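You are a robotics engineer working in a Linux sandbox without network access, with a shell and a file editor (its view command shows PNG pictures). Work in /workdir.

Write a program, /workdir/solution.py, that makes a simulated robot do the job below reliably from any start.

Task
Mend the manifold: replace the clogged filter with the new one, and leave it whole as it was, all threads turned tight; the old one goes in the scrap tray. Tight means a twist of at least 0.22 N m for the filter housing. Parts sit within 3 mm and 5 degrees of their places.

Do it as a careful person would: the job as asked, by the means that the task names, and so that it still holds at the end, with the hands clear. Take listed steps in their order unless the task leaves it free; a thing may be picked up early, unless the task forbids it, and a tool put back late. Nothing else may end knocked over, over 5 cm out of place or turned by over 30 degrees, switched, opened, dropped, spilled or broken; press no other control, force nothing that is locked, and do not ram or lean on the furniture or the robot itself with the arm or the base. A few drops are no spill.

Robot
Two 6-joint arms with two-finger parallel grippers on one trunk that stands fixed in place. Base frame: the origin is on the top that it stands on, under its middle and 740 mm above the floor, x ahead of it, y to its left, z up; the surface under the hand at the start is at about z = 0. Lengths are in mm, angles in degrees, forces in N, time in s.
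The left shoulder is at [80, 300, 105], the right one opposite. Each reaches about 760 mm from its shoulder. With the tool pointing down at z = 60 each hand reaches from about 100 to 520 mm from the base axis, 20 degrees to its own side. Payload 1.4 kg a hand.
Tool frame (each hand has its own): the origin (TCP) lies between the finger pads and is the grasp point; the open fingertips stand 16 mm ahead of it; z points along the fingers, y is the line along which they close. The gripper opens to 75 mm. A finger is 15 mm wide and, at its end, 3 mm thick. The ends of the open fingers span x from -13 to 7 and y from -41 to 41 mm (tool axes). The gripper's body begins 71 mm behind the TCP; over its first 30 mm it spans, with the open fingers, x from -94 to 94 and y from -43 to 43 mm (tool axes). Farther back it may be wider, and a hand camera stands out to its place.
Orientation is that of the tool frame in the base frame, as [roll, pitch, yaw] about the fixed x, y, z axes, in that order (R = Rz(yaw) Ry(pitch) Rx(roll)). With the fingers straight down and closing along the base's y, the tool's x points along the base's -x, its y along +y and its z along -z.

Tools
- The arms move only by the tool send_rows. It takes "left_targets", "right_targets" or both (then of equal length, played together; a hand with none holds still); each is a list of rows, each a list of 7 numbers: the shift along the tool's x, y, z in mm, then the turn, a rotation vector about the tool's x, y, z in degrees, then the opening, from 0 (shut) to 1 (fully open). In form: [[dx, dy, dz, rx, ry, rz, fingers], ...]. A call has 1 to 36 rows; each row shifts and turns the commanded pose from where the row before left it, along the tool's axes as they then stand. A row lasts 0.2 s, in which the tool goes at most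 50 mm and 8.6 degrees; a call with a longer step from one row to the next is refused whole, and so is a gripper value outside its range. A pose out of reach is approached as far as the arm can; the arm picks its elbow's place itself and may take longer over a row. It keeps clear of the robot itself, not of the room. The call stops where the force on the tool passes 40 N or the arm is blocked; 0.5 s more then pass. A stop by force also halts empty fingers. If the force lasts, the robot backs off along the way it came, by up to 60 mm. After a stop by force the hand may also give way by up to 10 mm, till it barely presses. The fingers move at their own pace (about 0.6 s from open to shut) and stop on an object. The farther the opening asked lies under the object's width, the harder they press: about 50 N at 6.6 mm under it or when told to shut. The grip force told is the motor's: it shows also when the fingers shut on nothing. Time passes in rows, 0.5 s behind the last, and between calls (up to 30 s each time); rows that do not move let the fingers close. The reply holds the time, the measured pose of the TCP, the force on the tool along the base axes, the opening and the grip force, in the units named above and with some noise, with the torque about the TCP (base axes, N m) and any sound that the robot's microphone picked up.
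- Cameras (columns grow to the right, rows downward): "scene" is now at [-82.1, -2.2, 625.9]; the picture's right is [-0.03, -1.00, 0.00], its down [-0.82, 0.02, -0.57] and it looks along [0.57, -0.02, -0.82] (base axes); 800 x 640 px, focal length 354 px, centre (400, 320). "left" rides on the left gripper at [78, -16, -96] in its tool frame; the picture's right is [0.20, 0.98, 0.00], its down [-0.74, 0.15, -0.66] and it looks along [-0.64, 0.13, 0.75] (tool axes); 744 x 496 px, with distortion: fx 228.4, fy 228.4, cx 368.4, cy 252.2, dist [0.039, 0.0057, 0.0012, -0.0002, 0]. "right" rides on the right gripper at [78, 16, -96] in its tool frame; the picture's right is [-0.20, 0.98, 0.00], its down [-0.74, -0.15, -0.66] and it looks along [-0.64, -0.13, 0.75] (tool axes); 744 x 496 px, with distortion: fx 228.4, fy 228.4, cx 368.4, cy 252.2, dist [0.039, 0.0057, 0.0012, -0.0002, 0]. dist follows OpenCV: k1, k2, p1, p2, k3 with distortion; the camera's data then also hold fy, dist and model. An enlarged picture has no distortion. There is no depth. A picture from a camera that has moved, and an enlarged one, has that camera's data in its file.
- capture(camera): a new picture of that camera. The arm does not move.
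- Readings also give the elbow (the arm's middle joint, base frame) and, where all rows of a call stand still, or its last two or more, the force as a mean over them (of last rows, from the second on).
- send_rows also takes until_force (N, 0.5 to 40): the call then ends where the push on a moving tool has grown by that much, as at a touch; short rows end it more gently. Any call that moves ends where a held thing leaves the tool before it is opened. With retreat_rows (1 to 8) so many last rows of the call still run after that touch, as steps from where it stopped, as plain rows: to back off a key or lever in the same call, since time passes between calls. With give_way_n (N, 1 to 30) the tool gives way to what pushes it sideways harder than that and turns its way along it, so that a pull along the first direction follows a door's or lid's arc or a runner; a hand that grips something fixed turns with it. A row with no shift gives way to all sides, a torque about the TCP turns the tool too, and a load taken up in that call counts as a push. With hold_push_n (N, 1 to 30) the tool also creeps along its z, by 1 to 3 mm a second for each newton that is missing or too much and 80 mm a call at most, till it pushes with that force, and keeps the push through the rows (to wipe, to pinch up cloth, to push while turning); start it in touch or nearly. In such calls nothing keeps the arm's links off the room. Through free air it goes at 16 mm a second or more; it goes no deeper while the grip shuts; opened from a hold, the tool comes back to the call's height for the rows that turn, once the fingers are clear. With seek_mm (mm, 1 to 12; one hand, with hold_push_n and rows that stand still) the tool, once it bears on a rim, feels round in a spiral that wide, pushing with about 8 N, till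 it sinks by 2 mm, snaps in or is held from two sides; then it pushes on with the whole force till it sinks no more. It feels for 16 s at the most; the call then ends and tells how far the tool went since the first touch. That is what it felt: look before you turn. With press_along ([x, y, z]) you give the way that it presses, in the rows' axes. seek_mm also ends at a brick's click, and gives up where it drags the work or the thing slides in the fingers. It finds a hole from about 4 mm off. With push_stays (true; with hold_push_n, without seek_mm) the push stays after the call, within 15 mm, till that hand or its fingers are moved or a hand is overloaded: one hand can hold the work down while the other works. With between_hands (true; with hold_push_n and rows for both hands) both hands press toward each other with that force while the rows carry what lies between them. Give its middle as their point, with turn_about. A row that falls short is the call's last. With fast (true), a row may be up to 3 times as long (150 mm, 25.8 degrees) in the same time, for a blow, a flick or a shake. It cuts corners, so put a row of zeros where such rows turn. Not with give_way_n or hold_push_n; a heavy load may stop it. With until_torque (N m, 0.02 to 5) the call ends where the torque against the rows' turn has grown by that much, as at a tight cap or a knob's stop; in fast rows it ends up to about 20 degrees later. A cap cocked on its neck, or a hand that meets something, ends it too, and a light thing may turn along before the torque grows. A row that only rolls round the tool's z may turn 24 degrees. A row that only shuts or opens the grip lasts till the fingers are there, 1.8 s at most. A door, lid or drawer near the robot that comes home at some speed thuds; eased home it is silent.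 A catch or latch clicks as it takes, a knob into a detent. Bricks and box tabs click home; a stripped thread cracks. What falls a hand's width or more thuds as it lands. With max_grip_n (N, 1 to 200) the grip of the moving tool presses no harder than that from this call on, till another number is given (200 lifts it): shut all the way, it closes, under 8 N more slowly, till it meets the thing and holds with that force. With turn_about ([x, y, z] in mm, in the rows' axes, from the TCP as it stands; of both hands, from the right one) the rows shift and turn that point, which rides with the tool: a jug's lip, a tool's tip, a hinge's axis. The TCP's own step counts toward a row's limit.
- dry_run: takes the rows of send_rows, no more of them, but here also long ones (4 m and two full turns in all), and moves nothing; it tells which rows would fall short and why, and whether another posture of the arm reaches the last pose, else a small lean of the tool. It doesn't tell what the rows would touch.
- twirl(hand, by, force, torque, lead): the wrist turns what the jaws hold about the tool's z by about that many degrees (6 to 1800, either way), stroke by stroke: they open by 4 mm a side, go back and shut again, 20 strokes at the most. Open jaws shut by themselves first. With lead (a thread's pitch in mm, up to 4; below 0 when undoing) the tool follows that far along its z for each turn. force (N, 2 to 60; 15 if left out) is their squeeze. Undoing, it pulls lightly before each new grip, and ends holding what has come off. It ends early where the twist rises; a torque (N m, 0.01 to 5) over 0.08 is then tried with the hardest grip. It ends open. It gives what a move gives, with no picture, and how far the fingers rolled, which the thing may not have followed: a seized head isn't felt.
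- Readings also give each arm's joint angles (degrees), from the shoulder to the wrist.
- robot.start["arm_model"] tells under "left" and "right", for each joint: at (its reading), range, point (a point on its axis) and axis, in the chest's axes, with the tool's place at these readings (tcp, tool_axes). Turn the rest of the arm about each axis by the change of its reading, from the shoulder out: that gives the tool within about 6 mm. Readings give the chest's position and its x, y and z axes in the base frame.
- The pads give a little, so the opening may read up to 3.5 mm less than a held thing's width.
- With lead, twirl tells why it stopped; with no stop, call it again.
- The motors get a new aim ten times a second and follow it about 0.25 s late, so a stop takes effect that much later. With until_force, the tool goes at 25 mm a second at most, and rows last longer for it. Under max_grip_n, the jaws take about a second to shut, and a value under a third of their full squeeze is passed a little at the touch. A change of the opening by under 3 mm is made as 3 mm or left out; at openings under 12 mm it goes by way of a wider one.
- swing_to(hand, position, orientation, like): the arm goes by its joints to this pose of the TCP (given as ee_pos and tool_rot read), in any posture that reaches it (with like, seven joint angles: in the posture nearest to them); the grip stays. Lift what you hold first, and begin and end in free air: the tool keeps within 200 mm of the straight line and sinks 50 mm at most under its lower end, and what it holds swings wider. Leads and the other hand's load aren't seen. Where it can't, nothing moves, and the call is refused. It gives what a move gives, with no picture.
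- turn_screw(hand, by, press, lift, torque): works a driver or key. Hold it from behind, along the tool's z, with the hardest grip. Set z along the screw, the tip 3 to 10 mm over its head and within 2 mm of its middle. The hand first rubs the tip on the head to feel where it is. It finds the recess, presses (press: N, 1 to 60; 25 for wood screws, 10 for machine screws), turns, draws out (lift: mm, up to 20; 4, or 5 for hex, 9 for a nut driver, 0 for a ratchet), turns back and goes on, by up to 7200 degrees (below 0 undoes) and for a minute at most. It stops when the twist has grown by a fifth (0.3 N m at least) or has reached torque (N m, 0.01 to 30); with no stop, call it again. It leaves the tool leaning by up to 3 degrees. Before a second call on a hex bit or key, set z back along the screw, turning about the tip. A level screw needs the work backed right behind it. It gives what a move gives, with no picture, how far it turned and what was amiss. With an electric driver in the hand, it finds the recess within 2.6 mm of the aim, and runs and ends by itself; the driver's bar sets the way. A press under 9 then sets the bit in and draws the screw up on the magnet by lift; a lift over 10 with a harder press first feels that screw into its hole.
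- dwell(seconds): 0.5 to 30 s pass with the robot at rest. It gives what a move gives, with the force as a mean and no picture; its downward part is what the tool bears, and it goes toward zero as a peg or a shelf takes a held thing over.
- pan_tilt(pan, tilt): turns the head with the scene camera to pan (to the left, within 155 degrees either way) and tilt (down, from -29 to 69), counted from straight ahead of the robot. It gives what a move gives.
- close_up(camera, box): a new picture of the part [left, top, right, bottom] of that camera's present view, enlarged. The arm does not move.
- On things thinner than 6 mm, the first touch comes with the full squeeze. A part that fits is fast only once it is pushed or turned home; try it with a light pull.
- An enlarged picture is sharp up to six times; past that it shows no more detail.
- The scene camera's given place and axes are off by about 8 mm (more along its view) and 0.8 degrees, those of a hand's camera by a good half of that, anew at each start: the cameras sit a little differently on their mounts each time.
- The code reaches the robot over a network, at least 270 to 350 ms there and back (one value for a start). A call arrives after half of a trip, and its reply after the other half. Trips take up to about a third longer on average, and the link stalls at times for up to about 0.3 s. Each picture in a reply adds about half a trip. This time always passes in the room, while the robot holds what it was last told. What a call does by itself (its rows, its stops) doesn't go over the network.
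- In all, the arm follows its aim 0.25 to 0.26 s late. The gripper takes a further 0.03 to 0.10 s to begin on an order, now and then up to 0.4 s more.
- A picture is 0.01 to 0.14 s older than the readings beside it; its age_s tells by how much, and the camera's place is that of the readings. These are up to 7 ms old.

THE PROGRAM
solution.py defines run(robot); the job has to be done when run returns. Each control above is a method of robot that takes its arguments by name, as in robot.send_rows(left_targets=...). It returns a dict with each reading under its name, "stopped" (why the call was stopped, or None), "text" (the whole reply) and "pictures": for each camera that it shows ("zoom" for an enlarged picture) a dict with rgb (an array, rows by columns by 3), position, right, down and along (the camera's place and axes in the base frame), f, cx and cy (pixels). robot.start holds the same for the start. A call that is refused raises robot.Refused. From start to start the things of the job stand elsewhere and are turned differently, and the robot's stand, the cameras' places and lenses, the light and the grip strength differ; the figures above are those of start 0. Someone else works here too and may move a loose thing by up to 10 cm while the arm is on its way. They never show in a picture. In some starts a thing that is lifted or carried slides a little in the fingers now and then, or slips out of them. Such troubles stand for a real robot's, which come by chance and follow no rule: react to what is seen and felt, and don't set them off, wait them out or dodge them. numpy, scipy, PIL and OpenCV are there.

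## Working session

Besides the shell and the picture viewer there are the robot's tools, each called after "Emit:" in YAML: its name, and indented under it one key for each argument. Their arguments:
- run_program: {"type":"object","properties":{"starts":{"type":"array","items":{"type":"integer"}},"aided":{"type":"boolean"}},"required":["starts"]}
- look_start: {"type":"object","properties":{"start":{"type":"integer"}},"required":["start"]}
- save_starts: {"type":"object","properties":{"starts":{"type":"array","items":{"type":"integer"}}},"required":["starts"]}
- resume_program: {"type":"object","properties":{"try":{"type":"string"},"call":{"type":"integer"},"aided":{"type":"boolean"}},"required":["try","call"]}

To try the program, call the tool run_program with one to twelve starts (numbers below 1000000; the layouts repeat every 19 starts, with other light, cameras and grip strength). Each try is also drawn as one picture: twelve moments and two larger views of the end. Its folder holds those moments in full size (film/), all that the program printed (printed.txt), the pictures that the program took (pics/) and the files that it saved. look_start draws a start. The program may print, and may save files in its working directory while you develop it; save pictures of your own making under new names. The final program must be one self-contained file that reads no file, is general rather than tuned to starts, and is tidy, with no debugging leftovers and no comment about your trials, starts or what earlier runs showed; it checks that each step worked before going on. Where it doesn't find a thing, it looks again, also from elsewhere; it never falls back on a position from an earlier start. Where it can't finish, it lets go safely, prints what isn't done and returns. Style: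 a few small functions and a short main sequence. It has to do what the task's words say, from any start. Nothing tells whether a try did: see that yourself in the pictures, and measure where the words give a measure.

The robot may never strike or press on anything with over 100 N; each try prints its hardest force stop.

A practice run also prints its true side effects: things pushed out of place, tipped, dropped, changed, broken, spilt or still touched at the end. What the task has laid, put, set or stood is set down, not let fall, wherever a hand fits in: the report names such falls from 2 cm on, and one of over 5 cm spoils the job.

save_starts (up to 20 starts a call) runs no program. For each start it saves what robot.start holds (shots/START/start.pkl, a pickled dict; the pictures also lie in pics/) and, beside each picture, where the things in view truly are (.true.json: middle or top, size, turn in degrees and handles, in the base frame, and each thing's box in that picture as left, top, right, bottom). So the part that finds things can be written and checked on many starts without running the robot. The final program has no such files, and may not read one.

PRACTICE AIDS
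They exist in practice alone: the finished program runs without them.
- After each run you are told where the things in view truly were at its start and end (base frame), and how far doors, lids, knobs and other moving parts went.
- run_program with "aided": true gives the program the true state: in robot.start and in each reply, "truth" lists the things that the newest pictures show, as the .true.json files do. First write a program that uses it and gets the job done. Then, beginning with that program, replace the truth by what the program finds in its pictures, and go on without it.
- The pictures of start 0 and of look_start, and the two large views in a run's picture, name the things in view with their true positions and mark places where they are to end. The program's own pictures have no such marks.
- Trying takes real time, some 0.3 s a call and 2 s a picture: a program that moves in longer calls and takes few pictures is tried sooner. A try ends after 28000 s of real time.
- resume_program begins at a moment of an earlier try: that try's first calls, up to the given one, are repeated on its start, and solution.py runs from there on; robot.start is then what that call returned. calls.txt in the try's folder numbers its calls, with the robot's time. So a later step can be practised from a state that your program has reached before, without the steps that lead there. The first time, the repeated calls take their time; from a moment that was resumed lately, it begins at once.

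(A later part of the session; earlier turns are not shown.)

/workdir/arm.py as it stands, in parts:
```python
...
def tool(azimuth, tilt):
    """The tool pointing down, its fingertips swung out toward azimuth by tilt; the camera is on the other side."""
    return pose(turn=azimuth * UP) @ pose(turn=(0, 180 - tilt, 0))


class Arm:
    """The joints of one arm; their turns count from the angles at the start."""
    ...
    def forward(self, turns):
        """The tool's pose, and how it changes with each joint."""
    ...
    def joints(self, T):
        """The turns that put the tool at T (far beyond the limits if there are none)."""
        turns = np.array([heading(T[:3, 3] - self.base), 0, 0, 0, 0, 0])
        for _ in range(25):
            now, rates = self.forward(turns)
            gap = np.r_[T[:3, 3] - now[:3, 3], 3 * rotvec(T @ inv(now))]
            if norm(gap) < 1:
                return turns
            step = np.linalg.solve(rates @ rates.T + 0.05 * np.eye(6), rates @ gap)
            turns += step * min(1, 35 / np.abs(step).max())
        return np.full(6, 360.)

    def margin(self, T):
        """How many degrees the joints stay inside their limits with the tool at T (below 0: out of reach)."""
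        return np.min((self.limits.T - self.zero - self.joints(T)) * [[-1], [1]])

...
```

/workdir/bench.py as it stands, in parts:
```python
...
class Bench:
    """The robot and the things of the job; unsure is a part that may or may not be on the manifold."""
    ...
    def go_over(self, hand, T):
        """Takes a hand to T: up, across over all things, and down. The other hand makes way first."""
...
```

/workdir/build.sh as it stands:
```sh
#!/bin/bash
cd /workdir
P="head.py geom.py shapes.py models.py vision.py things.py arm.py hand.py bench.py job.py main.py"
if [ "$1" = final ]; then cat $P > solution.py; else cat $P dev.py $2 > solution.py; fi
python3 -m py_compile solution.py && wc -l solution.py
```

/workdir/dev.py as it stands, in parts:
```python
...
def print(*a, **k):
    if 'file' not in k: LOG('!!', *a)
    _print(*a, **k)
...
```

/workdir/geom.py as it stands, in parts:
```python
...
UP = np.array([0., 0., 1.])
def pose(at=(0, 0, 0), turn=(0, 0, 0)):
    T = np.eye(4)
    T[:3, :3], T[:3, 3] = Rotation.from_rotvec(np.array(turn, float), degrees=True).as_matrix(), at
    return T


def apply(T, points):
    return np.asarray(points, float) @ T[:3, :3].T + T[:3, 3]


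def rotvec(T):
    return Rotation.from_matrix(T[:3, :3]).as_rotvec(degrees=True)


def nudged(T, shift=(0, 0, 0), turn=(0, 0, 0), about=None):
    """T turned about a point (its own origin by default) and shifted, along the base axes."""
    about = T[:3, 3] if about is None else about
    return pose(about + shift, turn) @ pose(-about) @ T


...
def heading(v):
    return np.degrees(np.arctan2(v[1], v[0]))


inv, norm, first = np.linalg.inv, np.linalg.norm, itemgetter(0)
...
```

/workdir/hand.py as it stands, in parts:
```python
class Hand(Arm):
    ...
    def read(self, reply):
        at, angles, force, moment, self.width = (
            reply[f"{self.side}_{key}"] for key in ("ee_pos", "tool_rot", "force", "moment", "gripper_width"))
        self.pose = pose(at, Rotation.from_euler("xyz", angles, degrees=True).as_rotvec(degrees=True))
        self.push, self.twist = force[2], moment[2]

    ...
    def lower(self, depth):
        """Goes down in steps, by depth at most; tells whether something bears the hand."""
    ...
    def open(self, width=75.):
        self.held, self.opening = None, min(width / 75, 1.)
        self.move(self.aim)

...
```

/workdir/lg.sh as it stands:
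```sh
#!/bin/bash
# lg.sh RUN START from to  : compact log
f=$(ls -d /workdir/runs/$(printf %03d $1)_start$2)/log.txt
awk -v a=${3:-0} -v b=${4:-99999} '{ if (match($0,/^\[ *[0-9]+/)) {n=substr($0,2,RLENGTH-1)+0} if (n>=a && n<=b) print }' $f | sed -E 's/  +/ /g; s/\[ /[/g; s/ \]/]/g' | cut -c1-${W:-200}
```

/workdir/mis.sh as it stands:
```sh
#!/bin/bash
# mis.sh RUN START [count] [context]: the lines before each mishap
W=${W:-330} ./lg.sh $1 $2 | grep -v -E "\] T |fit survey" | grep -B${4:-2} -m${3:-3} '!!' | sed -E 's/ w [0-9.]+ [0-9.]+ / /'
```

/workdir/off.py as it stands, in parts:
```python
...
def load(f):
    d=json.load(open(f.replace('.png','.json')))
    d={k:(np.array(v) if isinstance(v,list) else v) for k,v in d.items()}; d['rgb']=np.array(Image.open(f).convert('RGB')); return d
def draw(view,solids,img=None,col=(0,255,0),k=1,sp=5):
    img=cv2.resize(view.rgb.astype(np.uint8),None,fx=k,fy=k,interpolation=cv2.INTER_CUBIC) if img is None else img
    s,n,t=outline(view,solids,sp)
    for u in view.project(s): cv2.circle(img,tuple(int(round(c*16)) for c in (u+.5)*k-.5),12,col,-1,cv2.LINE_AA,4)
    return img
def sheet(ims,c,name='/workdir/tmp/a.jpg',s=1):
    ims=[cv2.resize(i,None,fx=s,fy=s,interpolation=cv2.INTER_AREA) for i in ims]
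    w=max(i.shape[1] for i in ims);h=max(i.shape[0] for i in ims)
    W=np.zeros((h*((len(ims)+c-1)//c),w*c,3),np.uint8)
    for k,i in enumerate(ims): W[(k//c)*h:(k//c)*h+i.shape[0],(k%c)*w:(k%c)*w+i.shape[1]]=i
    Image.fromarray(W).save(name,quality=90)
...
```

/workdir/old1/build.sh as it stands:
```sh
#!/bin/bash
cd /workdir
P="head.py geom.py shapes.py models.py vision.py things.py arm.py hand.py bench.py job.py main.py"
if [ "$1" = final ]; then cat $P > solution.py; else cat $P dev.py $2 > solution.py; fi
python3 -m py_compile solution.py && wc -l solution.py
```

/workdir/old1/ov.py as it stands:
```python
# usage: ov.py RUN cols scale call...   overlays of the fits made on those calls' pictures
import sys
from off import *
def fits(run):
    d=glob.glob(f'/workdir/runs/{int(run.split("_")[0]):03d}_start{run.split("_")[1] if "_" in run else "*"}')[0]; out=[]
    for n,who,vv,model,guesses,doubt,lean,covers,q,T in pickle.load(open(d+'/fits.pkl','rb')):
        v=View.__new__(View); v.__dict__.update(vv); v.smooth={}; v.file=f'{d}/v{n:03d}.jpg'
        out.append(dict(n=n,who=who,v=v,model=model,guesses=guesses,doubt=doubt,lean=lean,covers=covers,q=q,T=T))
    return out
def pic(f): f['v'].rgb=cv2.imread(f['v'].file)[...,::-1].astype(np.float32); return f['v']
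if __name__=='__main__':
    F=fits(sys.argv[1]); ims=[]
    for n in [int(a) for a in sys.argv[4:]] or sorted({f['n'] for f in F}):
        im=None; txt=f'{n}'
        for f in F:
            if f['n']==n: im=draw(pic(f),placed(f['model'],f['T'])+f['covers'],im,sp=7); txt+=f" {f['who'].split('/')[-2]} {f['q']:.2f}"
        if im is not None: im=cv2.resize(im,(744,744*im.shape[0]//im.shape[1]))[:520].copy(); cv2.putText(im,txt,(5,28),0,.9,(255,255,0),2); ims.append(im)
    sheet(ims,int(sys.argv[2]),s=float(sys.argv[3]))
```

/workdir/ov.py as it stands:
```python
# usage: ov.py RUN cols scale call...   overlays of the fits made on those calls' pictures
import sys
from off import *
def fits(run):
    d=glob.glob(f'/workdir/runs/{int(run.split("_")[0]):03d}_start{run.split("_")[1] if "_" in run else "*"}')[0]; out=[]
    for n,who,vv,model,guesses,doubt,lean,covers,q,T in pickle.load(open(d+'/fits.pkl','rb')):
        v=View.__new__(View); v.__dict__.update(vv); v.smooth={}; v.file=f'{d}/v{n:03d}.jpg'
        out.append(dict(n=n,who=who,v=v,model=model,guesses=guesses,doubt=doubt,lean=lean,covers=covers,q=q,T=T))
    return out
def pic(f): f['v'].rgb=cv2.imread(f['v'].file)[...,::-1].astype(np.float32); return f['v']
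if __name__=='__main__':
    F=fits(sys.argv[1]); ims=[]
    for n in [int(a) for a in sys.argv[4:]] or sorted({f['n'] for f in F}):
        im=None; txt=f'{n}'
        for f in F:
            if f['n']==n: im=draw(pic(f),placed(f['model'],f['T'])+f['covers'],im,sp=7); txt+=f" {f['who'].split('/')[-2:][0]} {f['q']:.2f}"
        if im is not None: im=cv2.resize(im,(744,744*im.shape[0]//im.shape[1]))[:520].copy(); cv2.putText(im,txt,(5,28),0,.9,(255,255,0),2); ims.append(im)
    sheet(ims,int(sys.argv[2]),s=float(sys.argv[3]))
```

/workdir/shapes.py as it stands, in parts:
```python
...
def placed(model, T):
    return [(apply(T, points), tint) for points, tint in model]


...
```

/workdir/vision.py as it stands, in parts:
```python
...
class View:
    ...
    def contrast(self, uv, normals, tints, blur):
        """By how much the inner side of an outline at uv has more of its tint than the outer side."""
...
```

```bash
cd /workdir
python3 - <<'E'
from ov import *
ims=[]
for run,n in (('24_0',249),('24_7',186),('24_7',334),('24_0',570)):
    im=None
    for f in fits(run):
        if f['n']==n and f['doubt'] in (5,6,35): im=draw(pic(f),placed(f['model'],f['T'])+f['covers'],im,sp=9)
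    ims.append(im[:496,:744])
sheet(ims,2,s=.9)
E
for s in 17 8; do W=150 ./lg.sh 24 $s | grep -E "scrap/set_down|plan old|scrtra" | cut -d' ' -f1,3- | sed -E 's/ w [0-9.]+ [0-9.]+ / /; s/scrap.set_down//' | head -22; done
```

```text
[1 T sprman[277,-17,61]y-101t0 newfil[346,-197,44]y78t0 filhou[277,-17,104]y-101t0 scrtra[221,211,15]y-114t0
[171 plan old filter 1.0s ('left', '[284.2 -16. 124.3] z[18.4 -21.9 -49.6] x[-31.9 38. -28.6] m44', '[220.3 224.6 48.] z[10.7 -26.6 -49.6] x[18
[191 /go_over l [282.2 -13.2 218.3] e [0.2 2.4 0.4] [-0.4 -0.2 0.2] F [-2.7 3.1 -3.2] M [-6 -2 0] 
[192 /go_over l [222. 229.5 172.9] e [2.4 1.6 -1.] [1.1 -0.6 -0.4] F [0.6 -0.1 0.2] M [4 0 -2] 
[193 /go_over l [220.8 230.8 127.9] e [1.2 2.9 -0.3] [0.7 0.3 0.1] F [0.8 0.2 1.2] M [5 6 1] 
[194 fit /see tray q=0.86 d=35 [221.6 204.1 12.8] moved [-5.8 -2.9 -1.7] axis [-1.4 -1.3 57.3]
[196 /reach l [212.7 223.2 68.6] e [1.1 0.8 0.6] [0.5 0.4 0.2] F [1. 1.3 0.9] M [2 -2 5] 
[197 /lower l [213.8 223.1 65.3] e [2.1 0.7 1.3] [0.6 -0.1 0.2] F [-0.2 1.2 0.2] M [2 1 0] 
[198 /lower l [213.2 223.3 61.6] e [1.5 0.9 1.6] [0.6 0.2 0.1] F [0. -0.3 0.2] M [1 5 3] 
[199 /lower l [213.7 223.7 57.3] e [1.9 1.3 1.4] [0.6 0.1 0.2] F [1.2 -1.3 0.2] M [2 1 5] 
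[200 /lower l [211.7 222.8 53.2] e [-0.1 0.5 1.3] [0.5 0.4 0.] F [-0.4 0.8 -0.2] M [-3 4 2] 
[201 /lower l [211.5 222.9 49.4] e [-0.4 0.6 1.5] [0.6 0.2 0.] F [-0.4 -0.7 1.1] M [0 2 3] 
[202 /lower l [212.8 221.8 47.6] e [0.9 -0.5 3.8] [0.2 -0.4 -0.1] F [0.1 0.6 0.3] M [0 2 -5] 
[203 /lower l [214.5 220.9 46.1] e [2.5 -1.4 6.3] [-0.5 -0.8 -0.2] F [-0.6 0.7 3.9] M [-4 3 -5] 
[204 /lower l [216.5 220.2 43.5] e [4.5 -2. 7.7] [-1. -1.3 -0.2] F [-0.2 1.5 3.3] M [-9 3 -4] 
[205 /lower l [217.6 220.5 39.5] e [5.5 -1.7 7.8] [-1. -1.4 -0.] F [-0.3 0.1 2.2] M [-8 -1 0] 
[206 /lower l [217.5 220.7 36.2] e [5.4 -1.5 8.5] [-1. -1.4 -0.] F [0.4 0.3 2.7] M [-7 -2 4] 
[207 /lower l [217.3 220.2 33.3] e [5.1 -2. 9.6] [-1.2 -1.2 -0.1] F [-0.5 0.5 7.4] M [25 25 -1] 
[208 /lower l [218.6 220. 32.8] e [6.4 -2.1 13.1] [-1.8 -1. 0.2] F [-0.7 1.7 10.3] M [39 49 -1] 
[209 /lower l [220.1 218.1 32.6] e [7.8 -4. 17.] [-2.6 -1.4 0.2] F [-2.5 4.3 13.5] M [52 59 -8] 
[210 /lower l [220.7 218.3 33.5] e [8.4 -3.8 12.9] [-2.5 -1.7 0.1] F [-0.4 1.3 10.1] M [40 41 -5] 
[211 /open l [224.3 218.4 35.3] e [12. -3.7 14.7] [-2.8 -2.9 0.2] F [-0.1 0.4 9.2] M [33 51 -13] 
[1 T sprman[188,-11,61]y-114t0 newfil[425,-247,13]y-94t90 filhou[188,-11,104]y-114t0 scrtra[374,225,15]y-68t0
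[164 plan old filter 0.6s ('left', '[190. -23.2 126.6] z[9.8 -26.9 -49.6] x[-17. 46.6 -28.6] m45', '[373.1 229.4 48.] z[6.9 -27.8 -49.6] x[12. 
[182 /go_over l [188.5 -22.4 217.9] e [-0.8 2. 0.1] [-0.3 -0.2 -0.1] F [-0.7 1.7 -2.1] M [-4 -5 -2] 
[183 /go_over l [372.8 231.9 219.4] e [0.1 0.5 1.6] [1.1 -1. -0.5] F [0.3 0.1 0.6] M [5 -2 -1] 
[184 /go_over l [373.1 232.6 128.5] e [0.4 1.3 2.9] [1. -0.7 -0.4] F [0.3 0. 1.1] M [2 3 0] 
[185 fit /see tray q=0.87 d=35 [378. 224.4 13.9] moved [0.3 13.4 -0.6] axis [-0.7 1.5 57.3]
[187 /reach l [371.8 247.5 65.5] e [0.2 0.7 1.5] [0.9 0.1 -0.2] F [0. -0.8 1.2] M [8 8 3] 
[188 /lower l [371.9 247.7 61.3] e [0.3 0.9 1.3] [0.9 0.3 -0.2] F [0.8 0.4 0.9] M [2 5 0] 
[189 /lower l [371.8 247.5 57.2] e [0.1 0.7 1.2] [0.9 0.1 -0.2] F [-0.3 0.3 0.5] M [5 6 3] 
[190 /lower l [371.9 247.7 53.3] e [0.2 0.8 1.3] [0.9 0.3 -0.2] F [0.8 0.4 0.] M [2 4 1] 
[191 /lower l [372.1 247.7 49.4] e [0.4 0.8 1.4] [0.9 0.2 -0.1] F [-0.3 -1. 0.8] M [5 6 2] 
[192 /lower l [373. 248.2 46.1] e [1.3 1.2 2.1] [0.8 0.2 -0.1] F [1. 0.6 0.2] M [4 2 1] 
[193 /lower l [374.1 247.3 45.] e [2.4 0.3 5.] [0.2 -0.3 -0.2] F [0.1 0.2 1.] M [0 3 -1] 
[194 /lower l [375. 246.2 43.2] e [3.2 -0.8 7.2] [-0.3 -0.7 -0.2] F [0.9 -0.3 2.6] M [-3 3 1] 
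[195 /lower l [375.1 245.6 40.2] e [3.3 -1.5 8.2] [-0.6 -1. -0.2] F [1.1 1.3 3.] M [-7 3 0] 
[196 /lower l [375.6 245.2 37.9] e [3.8 -1.9 9.9] [-1. -1.1 -0.2] F [-0.2 -0.2 4.2] M [19 1 8] 
[197 /lower l [375.6 245.1 37.6] e [3.8 -2.1 13.6] [-1. -1.1 -0.2] F [-1.9 0.6 7.7] M [56 3 17] 
[198 /lower l [375.5 245. 38.] e [3.7 -2.1 9.] [-1. -1.1 -0.2] F [0.5 -1.2 3.6] M [35 -1 3] 
[199 /open l [375.6 244.7 38.8] e [3.8 -2.4 9.8] [-1.2 -1.2 -0.2] F [-1.7 -0.1 0.6] M [9 -5 1] 
[200  l [369.9 244.9 70.7] e [-1.9 -2.2 -3.3] [-0.8 0.9 -0.3] F [1. -0.3 -2.2] M [-3 -3 0] 
[203 T scrtra[378,227,15]y-70t0 clofil[417,230,17]y-165t90
```

View /workdir/tmp/a.jpg

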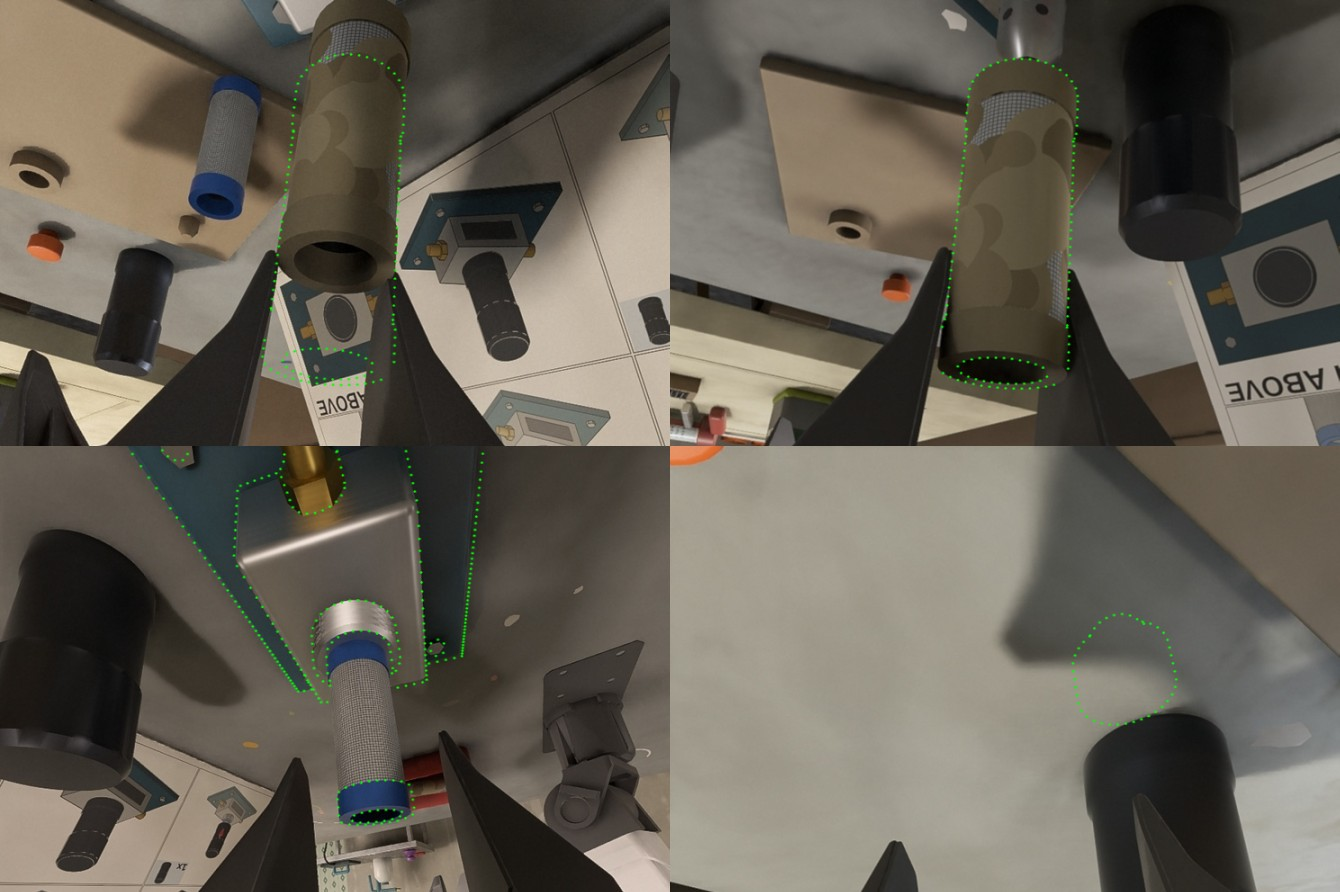

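```bash
cd /workdir
python3 - <<'E'
def sub(f,a,b):
    s=open(f).read(); assert s.count(a)==1,(f,a,s.count(a)); open(f,'w').write(s.replace(a,b))
sub('/workdir/arm.py','''            turns += step * min(1, 35 / np.abs(step).max())
''','''            turns = (turns + step * min(1, 35 / np.abs(step).max())).clip(*(self.limits.T - self.zero))
''')
E
cat > e10.py <<'E'

def _run(robot):
    b = Bench(robot); rng = np.random.default_rng(1); out = []
    for h in b.hands: b.go_over(h, h.home)
    for k in range(700):
        h = b.hands[k % 2]; sg = np.sign(h.base[1])
        while True:
            if k % 10 < 7:
                bear = sg * rng.uniform(-95, 60); at = h.base + apply(pose(turn=bear * UP), (rng.uniform(90, 250), 0, rng.uniform(25, 240)))
            else:
                at = np.array([rng.uniform(-20, 150), sg * rng.uniform(-120, 140), rng.uniform(25, 240)]); bear = heading(at - h.base)
            tl = rng.choice([30, 30, 30, 15, 0, -30, -60]); az = bear + (rng.uniform(-75, 75) if tl >= 0 else rng.uniform(-180, 180))
            T = pose(at) @ tool(az, tl)
            if h.margin(T) > 4: break
        hub = pose(h.base + apply(pose(turn=np.clip(bear, -70, 70) * UP), (330, 0, 190))) @ tool(np.clip(bear, -70, 70), 30)
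        J = np.r_[np.linspace(h.joints(h.aim), h.joints(hub), 6)[1:], np.linspace(h.joints(hub), h.joints(T), 26)[1:]]
        P = [h.aim] + [h.forward(j)[0] for j in J]
        rows = [[*(inv(A) @ B)[:3, 3].round(1).tolist(), *rotvec(inv(A) @ B).round(2).tolist(), 1. if k % 4 < 2 else 0.4] for A, B in zip(P, P[1:])]
        try: r = robot.dry_run(**{h.side + '_targets': rows})['text']
        except robot.Refused as e: r = 'REFUSED ' + str(e)
        out.append((h.side, J, rows[0][6], r))
        if k % 50 == 0: _pk.dump(out, open('dry.pkl', 'wb'))
    _pk.dump(out, open('dry.pkl', 'wb'))
E
./build.sh dev e10.py
```

```text
1163 solution.py
```

Emit:
run_program:
  starts: [5]
  aided: true

```text
start 5: the program ran to its end; ended at 275 s after 702 calls; force stops 0; side effects: none; picture: runs/025_start5/film.png
truly, at the start (base frame, mm): sprayer manifold middle [154.0, -64.0, 61.0], turned -65.0 degrees; new filter middle [293.0, -298.0, 44.0], turned 149.0 degrees; filter housing middle [154.0, -64.0, 104.0], turned -65.0 degrees; scrap tray inside top [260.0, 144.0, 4.0], turned -82.0 degrees; sprayer parts board middle [295.0, -353.0, 12.0], turned -97.0 degrees; scrap tray middle [260.0, 144.0, 15.0], turned -82.0 degrees; sprayer leaflet middle [494.0, 22.0, 133.0], turned -87.0 degrees
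truly, at the end (base frame, mm): sprayer manifold middle [154.0, -64.0, 61.0], turned -65.0 degrees; new filter middle [293.0, -298.0, 44.0], turned 149.0 degrees; filter housing middle [154.0, -64.0, 104.0], turned -65.0 degrees; scrap tray inside top [260.0, 144.0, 4.0], turned -82.0 degrees; sprayer parts board middle [295.0, -353.0, 12.0], turned -97.0 degrees; scrap tray middle [260.0, 144.0, 15.0], turned -82.0 degrees; sprayer leaflet middle [494.0, 22.0, 133.0], turned -87.0 degrees
```

```bash
cd /workdir; cp runs/025_start5/dry.pkl data/dry.pkl; python3 - <<'E'
import pickle,re,collections
D=pickle.load(open('data/dry.pkl','rb'))
c=collections.Counter(re.sub(r'[-\d.]+','#',d[3])[:110] for d in D)
for k,v in c.most_common(8): print(v,repr(k))
print([d[3] for d in D if 'body' in d[3]][3][:900])
S=pickle.load(open('shots/5/start.pkl','rb'))
for k,v in S['arm_model']['right'].items(): print(k,v)
E
```

```text
542 'every row is in reach'
16 "right hand would fall short: row #, #, # (row #: the arm would meet the robot's body; short by # mm and # degr"
15 "right hand would fall short: row #, #, #, # (row #: the arm would meet the robot's body; short by # mm and # d"
12 "left hand would fall short: row #, #, #, # (row #: the arm would meet the robot's body; short by # mm and # de"
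10 "left hand would fall short: row #, #, # (row #: the arm would meet the robot's body; short by # mm and # degre"
10 "left hand would fall short: row # (row #: the arm would meet the robot's body; short by # mm and # degrees; no"
9 "right hand would fall short: row #, #, #, #, #, #, #, #, # (row #: the arm would meet the robot's body; short "
9 "right hand would fall short: row #, #, #, #, #, # (row #: the arm would meet the robot's body; short by # mm a"
left hand would fall short: row 29, 30 (row 29: the arm would meet the robot's body; short by 4.0 mm and 0.0 degrees; no clear posture reaches the last pose from here; it does with the tool turned by [-13.0, -1.0, -8.0] degrees about the base axes)
at [0.47, 26.24, 0.0, 71.92, 83.1, 90.33, 0.62]
range [[-148.0, 173.0], [-88.0, 118.0], [0.0, 0.0], [2.0, 175.0], [-88.0, 88.0], [2.0, 178.0], [-118.0, 118.0]]
point [[60.0, -300.0, -40.9], [80.0, -299.8, 0.0], [80.0, -299.8, 0.0], [196.7, -298.8, 236.8], [447.8, -296.8, 261.4], [485.6, -296.5, 186.6], [445.4, -297.0, 152.2]]
axis [[0.0, 0.0, 1.0], [-0.0083, 1.0, 0.0], [0.0, 0.0, 0.0], [-0.0083, 1.0, 0.0], [-0.0083, 1.0, 0.0], [-0.9997, -0.0083, 0.022], [-0.0219, -0.0059, -0.9997]]
slides [False, False, False, False, False, False, False]
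tcp [398.5, -297.7, 22.2]
tool_axes [[-0.9998, 0.0025, 0.0219], [0.0024, 1.0, -0.006], [-0.0219, -0.0059, -0.9997]]
```

```bash
cd /workdir && cat > t14.py <<'E'
from off import *
import re
D=pickle.load(open('data/dry.pkl','rb')); S=pickle.load(open('shots/5/start.pkl','rb'))
A={s:Arm(S,s) for s in ('left','right')}
def chain(a,turns):
    T=np.eye(4);P=[]
    for axis,point,turn in zip(a.axes,a.points,turns):
        P.append(apply(T,point)); T=T@nudged(np.eye(4),turn=turn*axis,about=point)
    return np.array(P),T@a.tool
def seg(p,a,b):
    t=np.clip((p-a)@(b-a)/((b-a)@(b-a)),0,1); return norm(p-a-np.multiply.outer(t,b-a),axis=-1)
good,bad=[],[]
for side,J,op,txt in D:
    m=re.search(r'\(row (\d+): (.*?); short by ([\d.]+)',txt)
    k=int(m[1])-1 if m else len(J)
    if m and 'body' in m[2]: bad.append((side,J[k],float(m[3]),op))
    elif m: print(m[2])
    good+=[(side,j,0,op) for j in J[max(4,k-4):k]]
if __name__=='__main__':
  print(len(good),len(bad))
  import matplotlib; matplotlib.use('Agg'); import matplotlib.pyplot as plt
  fig,ax=plt.subplots(2,2,figsize=(14,10))
  for L,c in ((good,'g'),(bad,'r')):
    R=[]
    for side,j,sh,op in L:
        a=A[side];P,T=chain(a,j); sg=np.sign(a.base[1]); cam=apply(T,(78,-16*sg,-96)); neg=apply(T,(-60,0,-70))
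        dd=lambda p:min(seg(p,a.base,P[1]),seg(p,P[1],P[2]))
        R.append([*T[:3,3],*cam,*P[4],dd(cam),dd(neg),dd(T[:3,3]),dd(P[4]),sg,norm(cam[:2]-a.base[:2])])
    R=np.array(R); far=np.abs(R[:,1])<160
    ax[0,0].plot(R[far,0],R[far,1],c+'.',ms=3 if c=='g' else 7); ax[0,1].plot(R[far,3],R[far,4],c+'.',ms=3 if c=='g' else 7)
    ax[1,0].plot(R[~far,9],R[~far,5],c+'.',ms=3 if c=='g' else 7); ax[1,1].plot(R[~far,9],R[~far,10],c+'.',ms=3 if c=='g' else 7)
  for a,t in zip(ax.flat,('tcp xy','cam xy','cam dist to arm vs cam z','cam dist vs neg dist')): a.set_title(t); a.grid()
  plt.tight_layout(); plt.savefig('tmp/a.png',dpi=85)
E
python3 t14.py
```

```text
2800 158Traceback (most recent call last):
  File "/workdir/t14.py", line 21, in <module>
    import matplotlib; matplotlib.use('Agg'); import matplotlib.pyplot as plt
    ^^^^^^^^^^^^^^^^^
ModuleNotFoundError: No module named 'matplotlib'
```

View /workdir/tmp/a.png

```text
The path /workdir/tmp/a.png does not exist. Please provide a valid path.
```

```bash
cd /workdir && python3 - <<'E'
exec(open('t14.py').read().split("if __name__")[0])
import cv2
def feats(L):
    R=[]
    for side,j,sh,op in L:
        a=A[side];P,T=chain(a,j); sg=np.sign(a.base[1]); cam=apply(T,(78,-16*sg,-96)); neg=apply(T,(-60,0,-70))
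        dd=lambda p:min(seg(p,a.base,P[1]),seg(p,P[1],P[2]))
        R.append([*T[:3,3],*cam,*P[4],dd(cam),dd(neg),dd(T[:3,3]),dd(P[4]),sg,j[3-1]+a.zero[2],j[1]+a.zero[1],dd(apply(T,(0,0,-100)))])
    return np.array(R)
G,B=feats(good),feats(bad)
def scat(ix,iy,sel,t):
    im=np.full((440,500,3),255,np.uint8); al=np.r_[G[sel(G)],B[sel(B)]]; lo=al[:,[ix,iy]].min(0); hi=al[:,[ix,iy]].max(0)
    f=lambda p:(int(30+460*(p[0]-lo[0])/(hi[0]-lo[0])),int(420-400*(p[1]-lo[1])/(hi[1]-lo[1])))
    for v in range(-400,500,50):
        for k in (0,1):
            if lo[k]<v<hi[k]:
                a,b=lo.copy(),hi.copy(); a[k]=b[k]=v; cv2.line(im,f(a),f(b),(220,220,220)); cv2.putText(im,str(v),(f(a)[0]-(28 if k else 10),f(a)[1]+(0 if k else 14)),0,.4,(0,0,0))
    for r in G[sel(G)]: cv2.circle(im,f(r[[ix,iy]]),1,(0,160,0),-1)
    for r in B[sel(B)]: cv2.circle(im,f(r[[ix,iy]]),3,(255,0,0),-1)
    cv2.putText(im,t,(40,14),0,.5,(0,0,0)); return im
mid=lambda R:np.abs(R[:,1])<150; own=lambda R:~mid(R)
sheet([scat(0,1,mid,'tcp xy'),scat(3,4,mid,'cam xy'),scat(9,5,own,'cam dist / cam z'),scat(9,10,own,'cam dist / neg dist'),scat(14,15,own,'elbow / shoulder'),scat(9,16,own,'cam dist / body dist')],3)
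E
```

```text
(no output)
```

View /workdir/tmp/a.jpg

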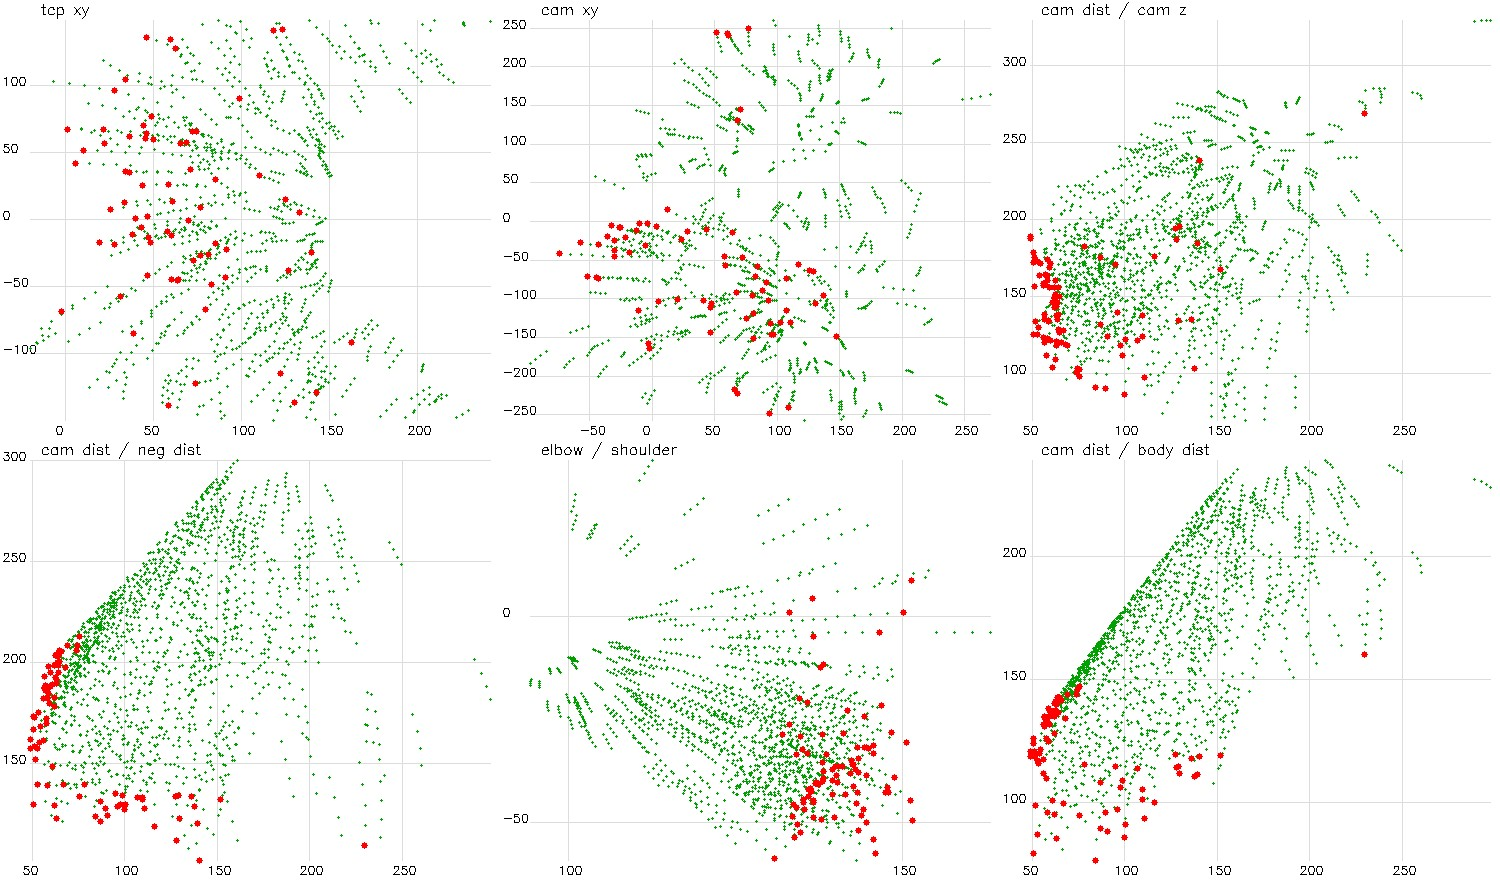

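```bash
cd /workdir && python3 - <<'E'
exec(open('t14.py').read().split("if __name__")[0])
np.set_printoptions(precision=0,suppress=True,linewidth=200)
def pts(side,j):
    a=A[side];P,T=chain(a,j); sg=np.sign(a.base[1])
    return np.r_[apply(T,[(0,0,10),(78,-16*sg,-96),(-80,0,-80),(0,0,-90),(0,0,-160)]),P[3:5]],P,T,a
n=0
for side,j,sh,op in bad:
    p,P,T,a=pts(side,j)
    if abs(T[1,3])<150 and min(seg(p[1],a.base,P[1]),seg(p[1],P[1],P[2]))>80:
        n+=1
        if n%2: print(side[0],'tcp',p[0],'cam',p[1],'neg',p[2],'body',p[4],'j4',p[5],'j5',p[6],sh,op)
E
```

```text
r tcp [ 83. -66. 132.] cam [ 110. -131.  244.] neg [-13. -40. 200.] body [ 31. -88. 292.] j4 [ -8. -71. 363.] j5 [-20. -31. 290.] 5.0 1.0
l tcp [ 39. 133.  68.] cam [ 71. 145. 196.] neg [156. 162.  62.] body [163. 182. 173.] j4 [225. 161. 206.] j5 [222. 164. 123.] 4.0 0.4
r tcp [102.  93. 104.] cam [ 12.  15. 162.] neg [122. 116. 220.] body [ 51.  35. 255.] j4 [ 74.  35. 349.] j5 [ 76.  99. 295.] 10.0 0.4
r tcp [ 94. -41. 110.] cam [137. -95. 223.] neg [ -9. -59. 170.] body [ 44. -91. 264.] j4 [   4. -103.  330.] j5 [-11. -51. 266.] 6.0 0.4
r tcp [  9.  45. 178.] cam [-74. -41. 233.] neg [ 25.  68. 295.] body [-40. -20. 327.] j4 [-13. -15. 423.] j5 [-28.  45. 366.] 3.0 0.4
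r tcp [ 38.   3. 161.] cam [ 80. -96. 239.] neg [ 10.  43. 271.] body [ 62. -42. 323.] j4 [ 42. -29. 413.] j5 [ 38.  30. 353.] 7.0 1.0
r tcp [49. 65. 69.] cam [ 59. -56. 122.] neg [ 44.  89. 187.] body [ 67. -18. 217.] j4 [ 60. -20. 309.] j5 [ 60.  51. 263.] 10.0 0.4
r tcp [ 59. -41. 126.] cam [  81. -151.  198.] neg [ 40.  -2. 239.] body [ 74. -99. 286.] j4 [ 60. -89. 376.] j5 [ 60. -26. 320.] 4.0 1.0
r tcp [ 61.  18. 107.] cam [  41. -102.  160.] neg [ 62.  42. 225.] body [ 58. -67. 254.] j4 [ 59. -69. 346.] j5 [ 59.   2. 301.] 4.0 1.0
r tcp [76. 68. 99.] cam [ -4.  -2. 177.] neg [115.  99. 208.] body [ 49.  24. 261.] j4 [ 77.  32. 351.] j5 [ 80.  90. 290.] 12.0 0.4
r tcp [ 84. -49.  65.] cam [  75. -125.  174.] neg [ 53.  31. 149.] body [ 63. -43. 234.] j4 [ 51.   2. 311.] j5 [ 50.  39. 236.] 12.0 1.0
r tcp [61. -9. 94.] cam [  20. -101.  181.] neg [ 85.  44. 199.] body [ 59. -48. 259.] j4 [ 72. -26. 347.] j5 [ 74.  29. 284.] 11.0 1.0
r tcp [ 36.  -7. 166.] cam [  81. -119.  221.] neg [ 23.  16. 284.] body [ 76. -79. 315.] j4 [ 59. -80. 408.] j5 [ 59. -12. 359.] 4.0 1.0
r tcp [43. 75. 57.] cam [ 58. -46. 110.] neg [ 37.  99. 175.] body [ 65.  -7. 204.] j4 [ 56.  -9. 296.] j5 [ 55.  61. 251.] 6.0 0.4
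r tcp [169. -91. 124.] cam [ 147. -149.  241.] neg [ 51. -75. 138.] body [  51. -115.  243.] j4 [ 16. -99. 295.] j5 [  8. -61. 220.] 2.0 0.4
r tcp [ 47. -40. 104.] cam [ -11. -114.  197.] neg [ 91.   8. 205.] body [ 46. -72. 271.] j4 [ 70. -51. 357.] j5 [ 72.   1. 292.] 7.0 0.4
r tcp [ -6. -67. 120.] cam [  95. -132.  175.] neg [-30. -55. 237.] body [  68. -101.  269.] j4 [  38. -106.  366.] j5 [ 32. -48. 306.] 10.0 0.4
r tcp [79.  9. 84.] cam [ 83. -71. 190.] neg [ 20.  74. 167.] body [ 44.   2. 251.] j4 [ 21.  38. 328.] j5 [ 16.  79. 255.] 9.0 0.4
r tcp [ 39. -84.  54.] cam [  -3. -165.  151.] neg [ 66. -21. 153.] body [  39. -105.  223.] j4 [ 54. -74. 307.] j5 [ 53. -26. 239.] 12.0 0.4
r tcp [ 49.  64. 197.] cam [-36. -20. 255.] neg [ 66.  88. 314.] body [  1.   2. 347.] j4 [ 25.   5. 443.] j5 [ 18.  68. 387.] 6.0 0.4
r tcp [  2.  72. 104.] cam [-30. -45. 156.] neg [  6.  96. 222.] body [ -9. -12. 251.] j4 [  2. -12. 343.] j5 [-11.  56. 297.] 4.0 0.4
r tcp [ 46.  -3. 115.] cam [-45. -72. 182.] neg [ 73.  25. 229.] body [ -1. -50. 272.] j4 [ 28. -41. 366.] j5 [ 21.  16. 304.] 5.0 1.0
r tcp [115.  35. 141.] cam [  3.  -6. 200.] neg [141.  51. 257.] body [ 46.   0. 292.] j4 [ 77.  -1. 389.] j5 [ 81.  56. 328.] 3.0 1.0
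r tcp [ 34. 109.  46.] cam [ 28. -12.  99.] neg [ 32. 133. 164.] body [ 41.  24. 194.] j4 [ 40.  22. 285.] j5 [ 36.  93. 241.] 11.0 0.4
r tcp [144. -24.  72.] cam [ 24. -23. 126.] neg [170. -20. 189.] body [ 62. -34. 220.] j4 [ 96. -39. 320.] j5 [103.  10. 252.] 5.0 1.0
r tcp [ 41.  30. 131.] cam [ 91. -79. 188.] neg [ 26.  54. 248.] body [ 84. -38. 281.] j4 [ 64. -37. 375.] j5 [ 66.  29. 323.] 3.0 0.4
r tcp [ 25.  61. 157.] cam [-57. -28. 211.] neg [ 40.  82. 274.] body [-23.  -7. 305.] j4 [  3.  -4. 401.] j5 [-10.  58. 346.] 9.0 0.4
r tcp [69. 41. 56.] cam [107. -73. 110.] neg [ 58.  65. 173.] body [106. -33. 204.] j4 [ 87. -33. 298.] j5 [ 94.  34. 248.] 6.0 1.0
r tcp [ 69.  61. 156.] cam [-21. -20. 210.] neg [ 85.  80. 273.] body [ 14.  -3. 304.] j4 [ 39.  -3. 399.] j5 [ 35.  61. 345.] 5.0 1.0
r tcp [133. -34. 195.] cam [ 131. -106.  306.] neg [ 15. -45. 215.] body [ 30. -93. 316.] j4 [ -5. -98. 369.] j5 [-21. -47. 304.] 4.0 0.4
r tcp [ 73. -25.  67.] cam [  46. -144.  120.] neg [ 75.  -1. 185.] body [  66. -110.  214.] j4 [  67. -112.  306.] j5 [ 70. -41. 261.] 5.0 1.0
```

```bash
cd /workdir && python3 - <<'E'
exec(open('t14.py').read().split("if __name__")[0])
np.set_printoptions(precision=0,suppress=True,linewidth=200)
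n=0
for i,(side,J,op,txt) in enumerate(D):
    a=A[side]; P,T=chain(a,J[-1])
    if i%10>=7 and T[0,3]<75 and abs(T[1,3])<70:
        m=re.search(r'row ([\d, ]+) \(row (\d+): (.*?); short by ([\d.]+)',txt); n+=1
        k=int(m[2])-1 if m else -1
        if n<36: print(side[0],'end',T[:3,3],'fail' if m else 'ok  ',chain(a,J[k])[1][:3,3],J[k]+a.zero,m and m[1][:40])
E
```

```text
r end [ 67. -13. 187.] ok   [ 67. -13. 187.] [ 81.  -7.  98.  71.  66. -51.] None
r end [-1. 67. 86.] fail [22. 67. 99.] [ 99.   6. 106.  41. 103.  25.] 27, 28, 29, 30
r end [ 13. -20. 122.] fail [ 20. -18. 124.] [ 90.  -2. 107.  67.  62. -73.] 29, 30
r end [ 75. -10. 116.] ok   [ 75. -10. 116.] [ 85. -13. 121.  44.  83. -12.] None
r end [ 25. -66. 232.] ok   [ 25. -66. 232.] [ 90. -16.  94.  80.  68. -43.] None
r end [72. -9. 69.] ok   [72. -9. 69.] [ 80.  -3. 121.  48.  63. -60.] None
r end [ 53.  47. 165.] fail [125.  15. 150.] [102.  11.  99.  69. 128. -47.] 21, 22, 23, 24, 25, 26, 27, 28, 29, 30
l end [ 72.  42. 150.] ok   [ 72.  42. 150.] [85.  6. 92. 81. 90. 16.] None
r end [ 60. -59.  98.] fail [ 91. -44. 119.] [106. -15. 125.  57. 111. -73.] 23, 24, 25, 26, 27, 28, 29, 30
l end [72. 51. 50.] ok   [72. 51. 50.] [ 78.   1. 121.  58.  90.  62.] None
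r end [-17.  41. 187.] fail [  6.  42. 186.] [104.   6.  85.  70. 112.  47.] 27, 28, 29, 30
r end [  9.  -9. 167.] fail [ 40.   0. 171.] [ 94.   1.  93.  70.  83. -28.] 25, 26, 27, 28, 29, 30
r end [ 49. -13. 101.] fail [ 58.  -9. 108.] [ 85. -10. 119.  47.  72. -34.] 28, 29, 30
r end [ 41.  -6. 232.] ok   [ 41.  -6. 232.] [ 59. -11. 118.  66.  30.  98.] None
r end [-2. 53. 35.] fail [50. 60. 78.] [ 90.   3. 114.  33.  84. -10.] 23, 24, 25, 26, 27, 28, 29, 30
r end [ 31. -20. 118.] fail [ 47. -14. 127.] [ 99.  -5. 109.  62. 114.  57.] 26, 27, 28, 29, 30
r end [-15. -24.  57.] fail [ 61.  13. 116.] [ 90.  -9. 117.  42.  91.   2.] 19, 20, 21, 22, 23, 24, 25, 26, 27, 28, 
r end [ 53. -15. 219.] ok   [ 53. -15. 219.] [ 97.  -8.  92.  73. 109.  38.] None
r end [ 67. -32. 220.] ok   [ 67. -32. 220.] [ 83. -13.  96.  71.  75. -28.] None
r end [  7. -23. 118.] fail [ 28. -19. 122.] [ 76.   9. 103.  73.  67.  55.] 26, 27, 28, 29, 30
r end [ 27. -27. 192.] ok   [ 27. -27. 192.] [101. -14. 104.  63. 102.  22.] None
r end [ 10.  68. 123.] ok   [ 10.  68. 123.] [80. 31. 77. 84. 62. 68.] None
r end [23. 61. 47.] fail [36. 62. 58.] [ 97.   6. 115.  31. 103.  24.] 28, 29, 30
r end [ 22. -67. 144.] ok   [ 22. -67. 144.] [109. -18. 116.  65. 115.  55.] None
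r end [ -8. -68.  49.] fail [ 61. -12. 103.] [ 88.   1. 108.  58.  90.  16.] 19, 20, 21, 22, 23, 24, 25, 26, 27, 28, 
r end [-15. -26. 114.] fail [ 47.   2. 140.] [ 93.  -2. 104.  59.  88.  -7.] 21, 22, 23, 24, 25, 26, 27, 28, 29, 30
r end [  0. -28. 171.] fail [ 38. -11. 175.] [ 90. -11. 104.  60.  76. -26.] 24, 25, 26, 27, 28, 29, 30
r end [ 74.  10. 126.] ok   [ 74.  10. 126.] [85. 18. 84. 78. 90. 17.] None
r end [25. 70. 49.] fail [45. 70. 66.] [ 91.   6. 114.  31.  83. -12.] 27, 28, 29, 30
r end [11. 68. 85.] fail [ 46.  64. 109.] [89. 23. 80. 71. 90. 32.] 25, 26, 27, 28, 29, 30
r end [ 56.  49. 165.] ok   [ 56.  49. 165.] [ 87.   1.  96.  56.  76. -26.] None
r end [ 33.  26. 129.] fail [ 59.  26. 140.] [ 90.   7.  92.  69. 101.  52.] 25, 26, 27, 28, 29, 30
r end [ 10. -12.  46.] fail [77.  9. 94.] [ 97.  15.  96.  68. 102. -24.] 19, 20, 21, 22, 23, 24, 25, 26, 27, 28, 
r end [  1.  69. 210.] fail [ 46.  61. 206.] [ 97.  10.  75.  74. 109.  40.] 24, 25, 26, 27, 28, 29, 30
r end [-20.  29. 100.] fail [ 36.  35. 125.] [ 94.   7.  96.  60.  82. -33.] 23, 24, 25, 26, 27, 28, 29, 30
```

```bash
cd /workdir && python3 - <<'E'
exec(open('t14.py').read().split("if __name__")[0])
np.set_printoptions(precision=0,suppress=True,linewidth=200)
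def hull(y): return np.array([(x, k*side, z) for k in (-1,1) for xs,side,z in (((-7,4),y+3,16),((-28,8),y+7,-8),((-52,-20,15),y+12,-31),((-94,-45,0,45,94),40,-75),((-45,45,94),35,-112),((-45,45),45,-160),((-45,45),45,-210)) for x in xs])
def dist(side,j,op):
    a=A[side];P,T=chain(a,j); p=apply(T,hull(37.5*op))
    return [seg(p,a.base,P[1]).min(),seg(p,P[1],P[2]).min(),seg(p,np.array([-10,0,0.]),np.array([-30,0,400.])).min()]
G=np.array([dist(s,j,op) for s,j,_,op in good]); B=np.array([dist(s,j,op) for s,j,_,op in bad])
w=(B/(45,35,35)).argmin(1)
for k in range(3): print(k,(w==k).sum(),np.percentile(B[w==k,k],[0,10,50,80,90,97,100]),'good',np.percentile(G[:,k],[0,.5,1,3,10]))
for r in ((55,45,45),(60,50,50),(65,50,55),(70,55,60)): print(r,'bad missed',((B-r).min(1)>0).sum(),'good rejected',((G-r).min(1)<0).mean().round(3)*100)
for (s,j,sh,op),b in zip(bad,B):
    if (b-(60,50,50)).min()>0: print(s,b,chain(A[s],j)[1][:3,3],j+A[s].zero,sh)
E
```

```text
0 84 [18. 32. 45. 57. 64. 74. 93.] good [13. 25. 31. 41. 55.]
1 14 [10. 13. 23. 33. 39. 41. 43.] good [ 1. 15. 22. 34. 49.]
2 60 [ 4.  9. 21. 34. 44. 59. 66.] good [ 2.  5.  9. 18. 45.]
(55, 45, 45) bad missed 24 good rejected 21.099999999999998
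(60, 50, 50) bad missed 15 good rejected 26.0
(65, 50, 55) bad missed 11 good rejected 30.599999999999998
(70, 55, 60) bad missed 6 good rejected 35.9
left [ 93.  79. 124.] [ 46. 136.  74.] [ 40.   1. 143.  67.  46.  38.] 4.0
right [ 65.  56. 149.] [ 146. -229.   65.] [ 76. -12. 138.  73. 106. -30.] 9.0
left [ 66.  66. 127.] [156. 211.  59.] [ 63. -34. 144.  70. 120.  89.] 7.0
right [ 63.  64. 222.] [ 156. -217.   65.] [ -4. -24. 144.  69.  69.  46.] 9.0
right [162. 138.  66.] [162. -92. 131.] [102. -12. 132.  62. 135. -59.] 2.0
left [ 65.  51. 238.] [155. 202.  54.] [-20.   1. 150.  65.  50.  31.] 6.0
right [ 78.  78. 135.] [  74. -123.  106.] [ 25. -20. 151.  67.  37.  59.] 1.0
right [88. 88. 51.] [ 39. -85.  64.] [ 91.  -9. 126.  56.  90.  21.] 12.0
right [ 70.  70. 211.] [ 187. -253.   75.] [ 67. -33. 146.  69. 113. -56.] 4.0
right [ 78.  78. 152.] [ 118. -167.   48.] [ 24. -22. 147.  61.  67.  53.] 5.0
left [ 70.  61. 152.] [190. 253.  59.] [ 78.  -4. 147.  66. 127. -30.] 6.0
left [ 68.  65. 178.] [149. 171. 146.] [  6. -45. 137.  83.  61.  95.] 3.0
right [ 63.  63. 159.] [ 180. -188.  122.] [110. -30. 151.  76. 140. -57.] 1.0
left [239. 174.  58.] [ 64. -46.  59.] [ 64.  18. 119.  38.  44.  67.] 7.0
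left [137. 133.  63.] [86. 30. 62.] [ 85.  -3. 121.  46.  89.  -5.] 4.0
```

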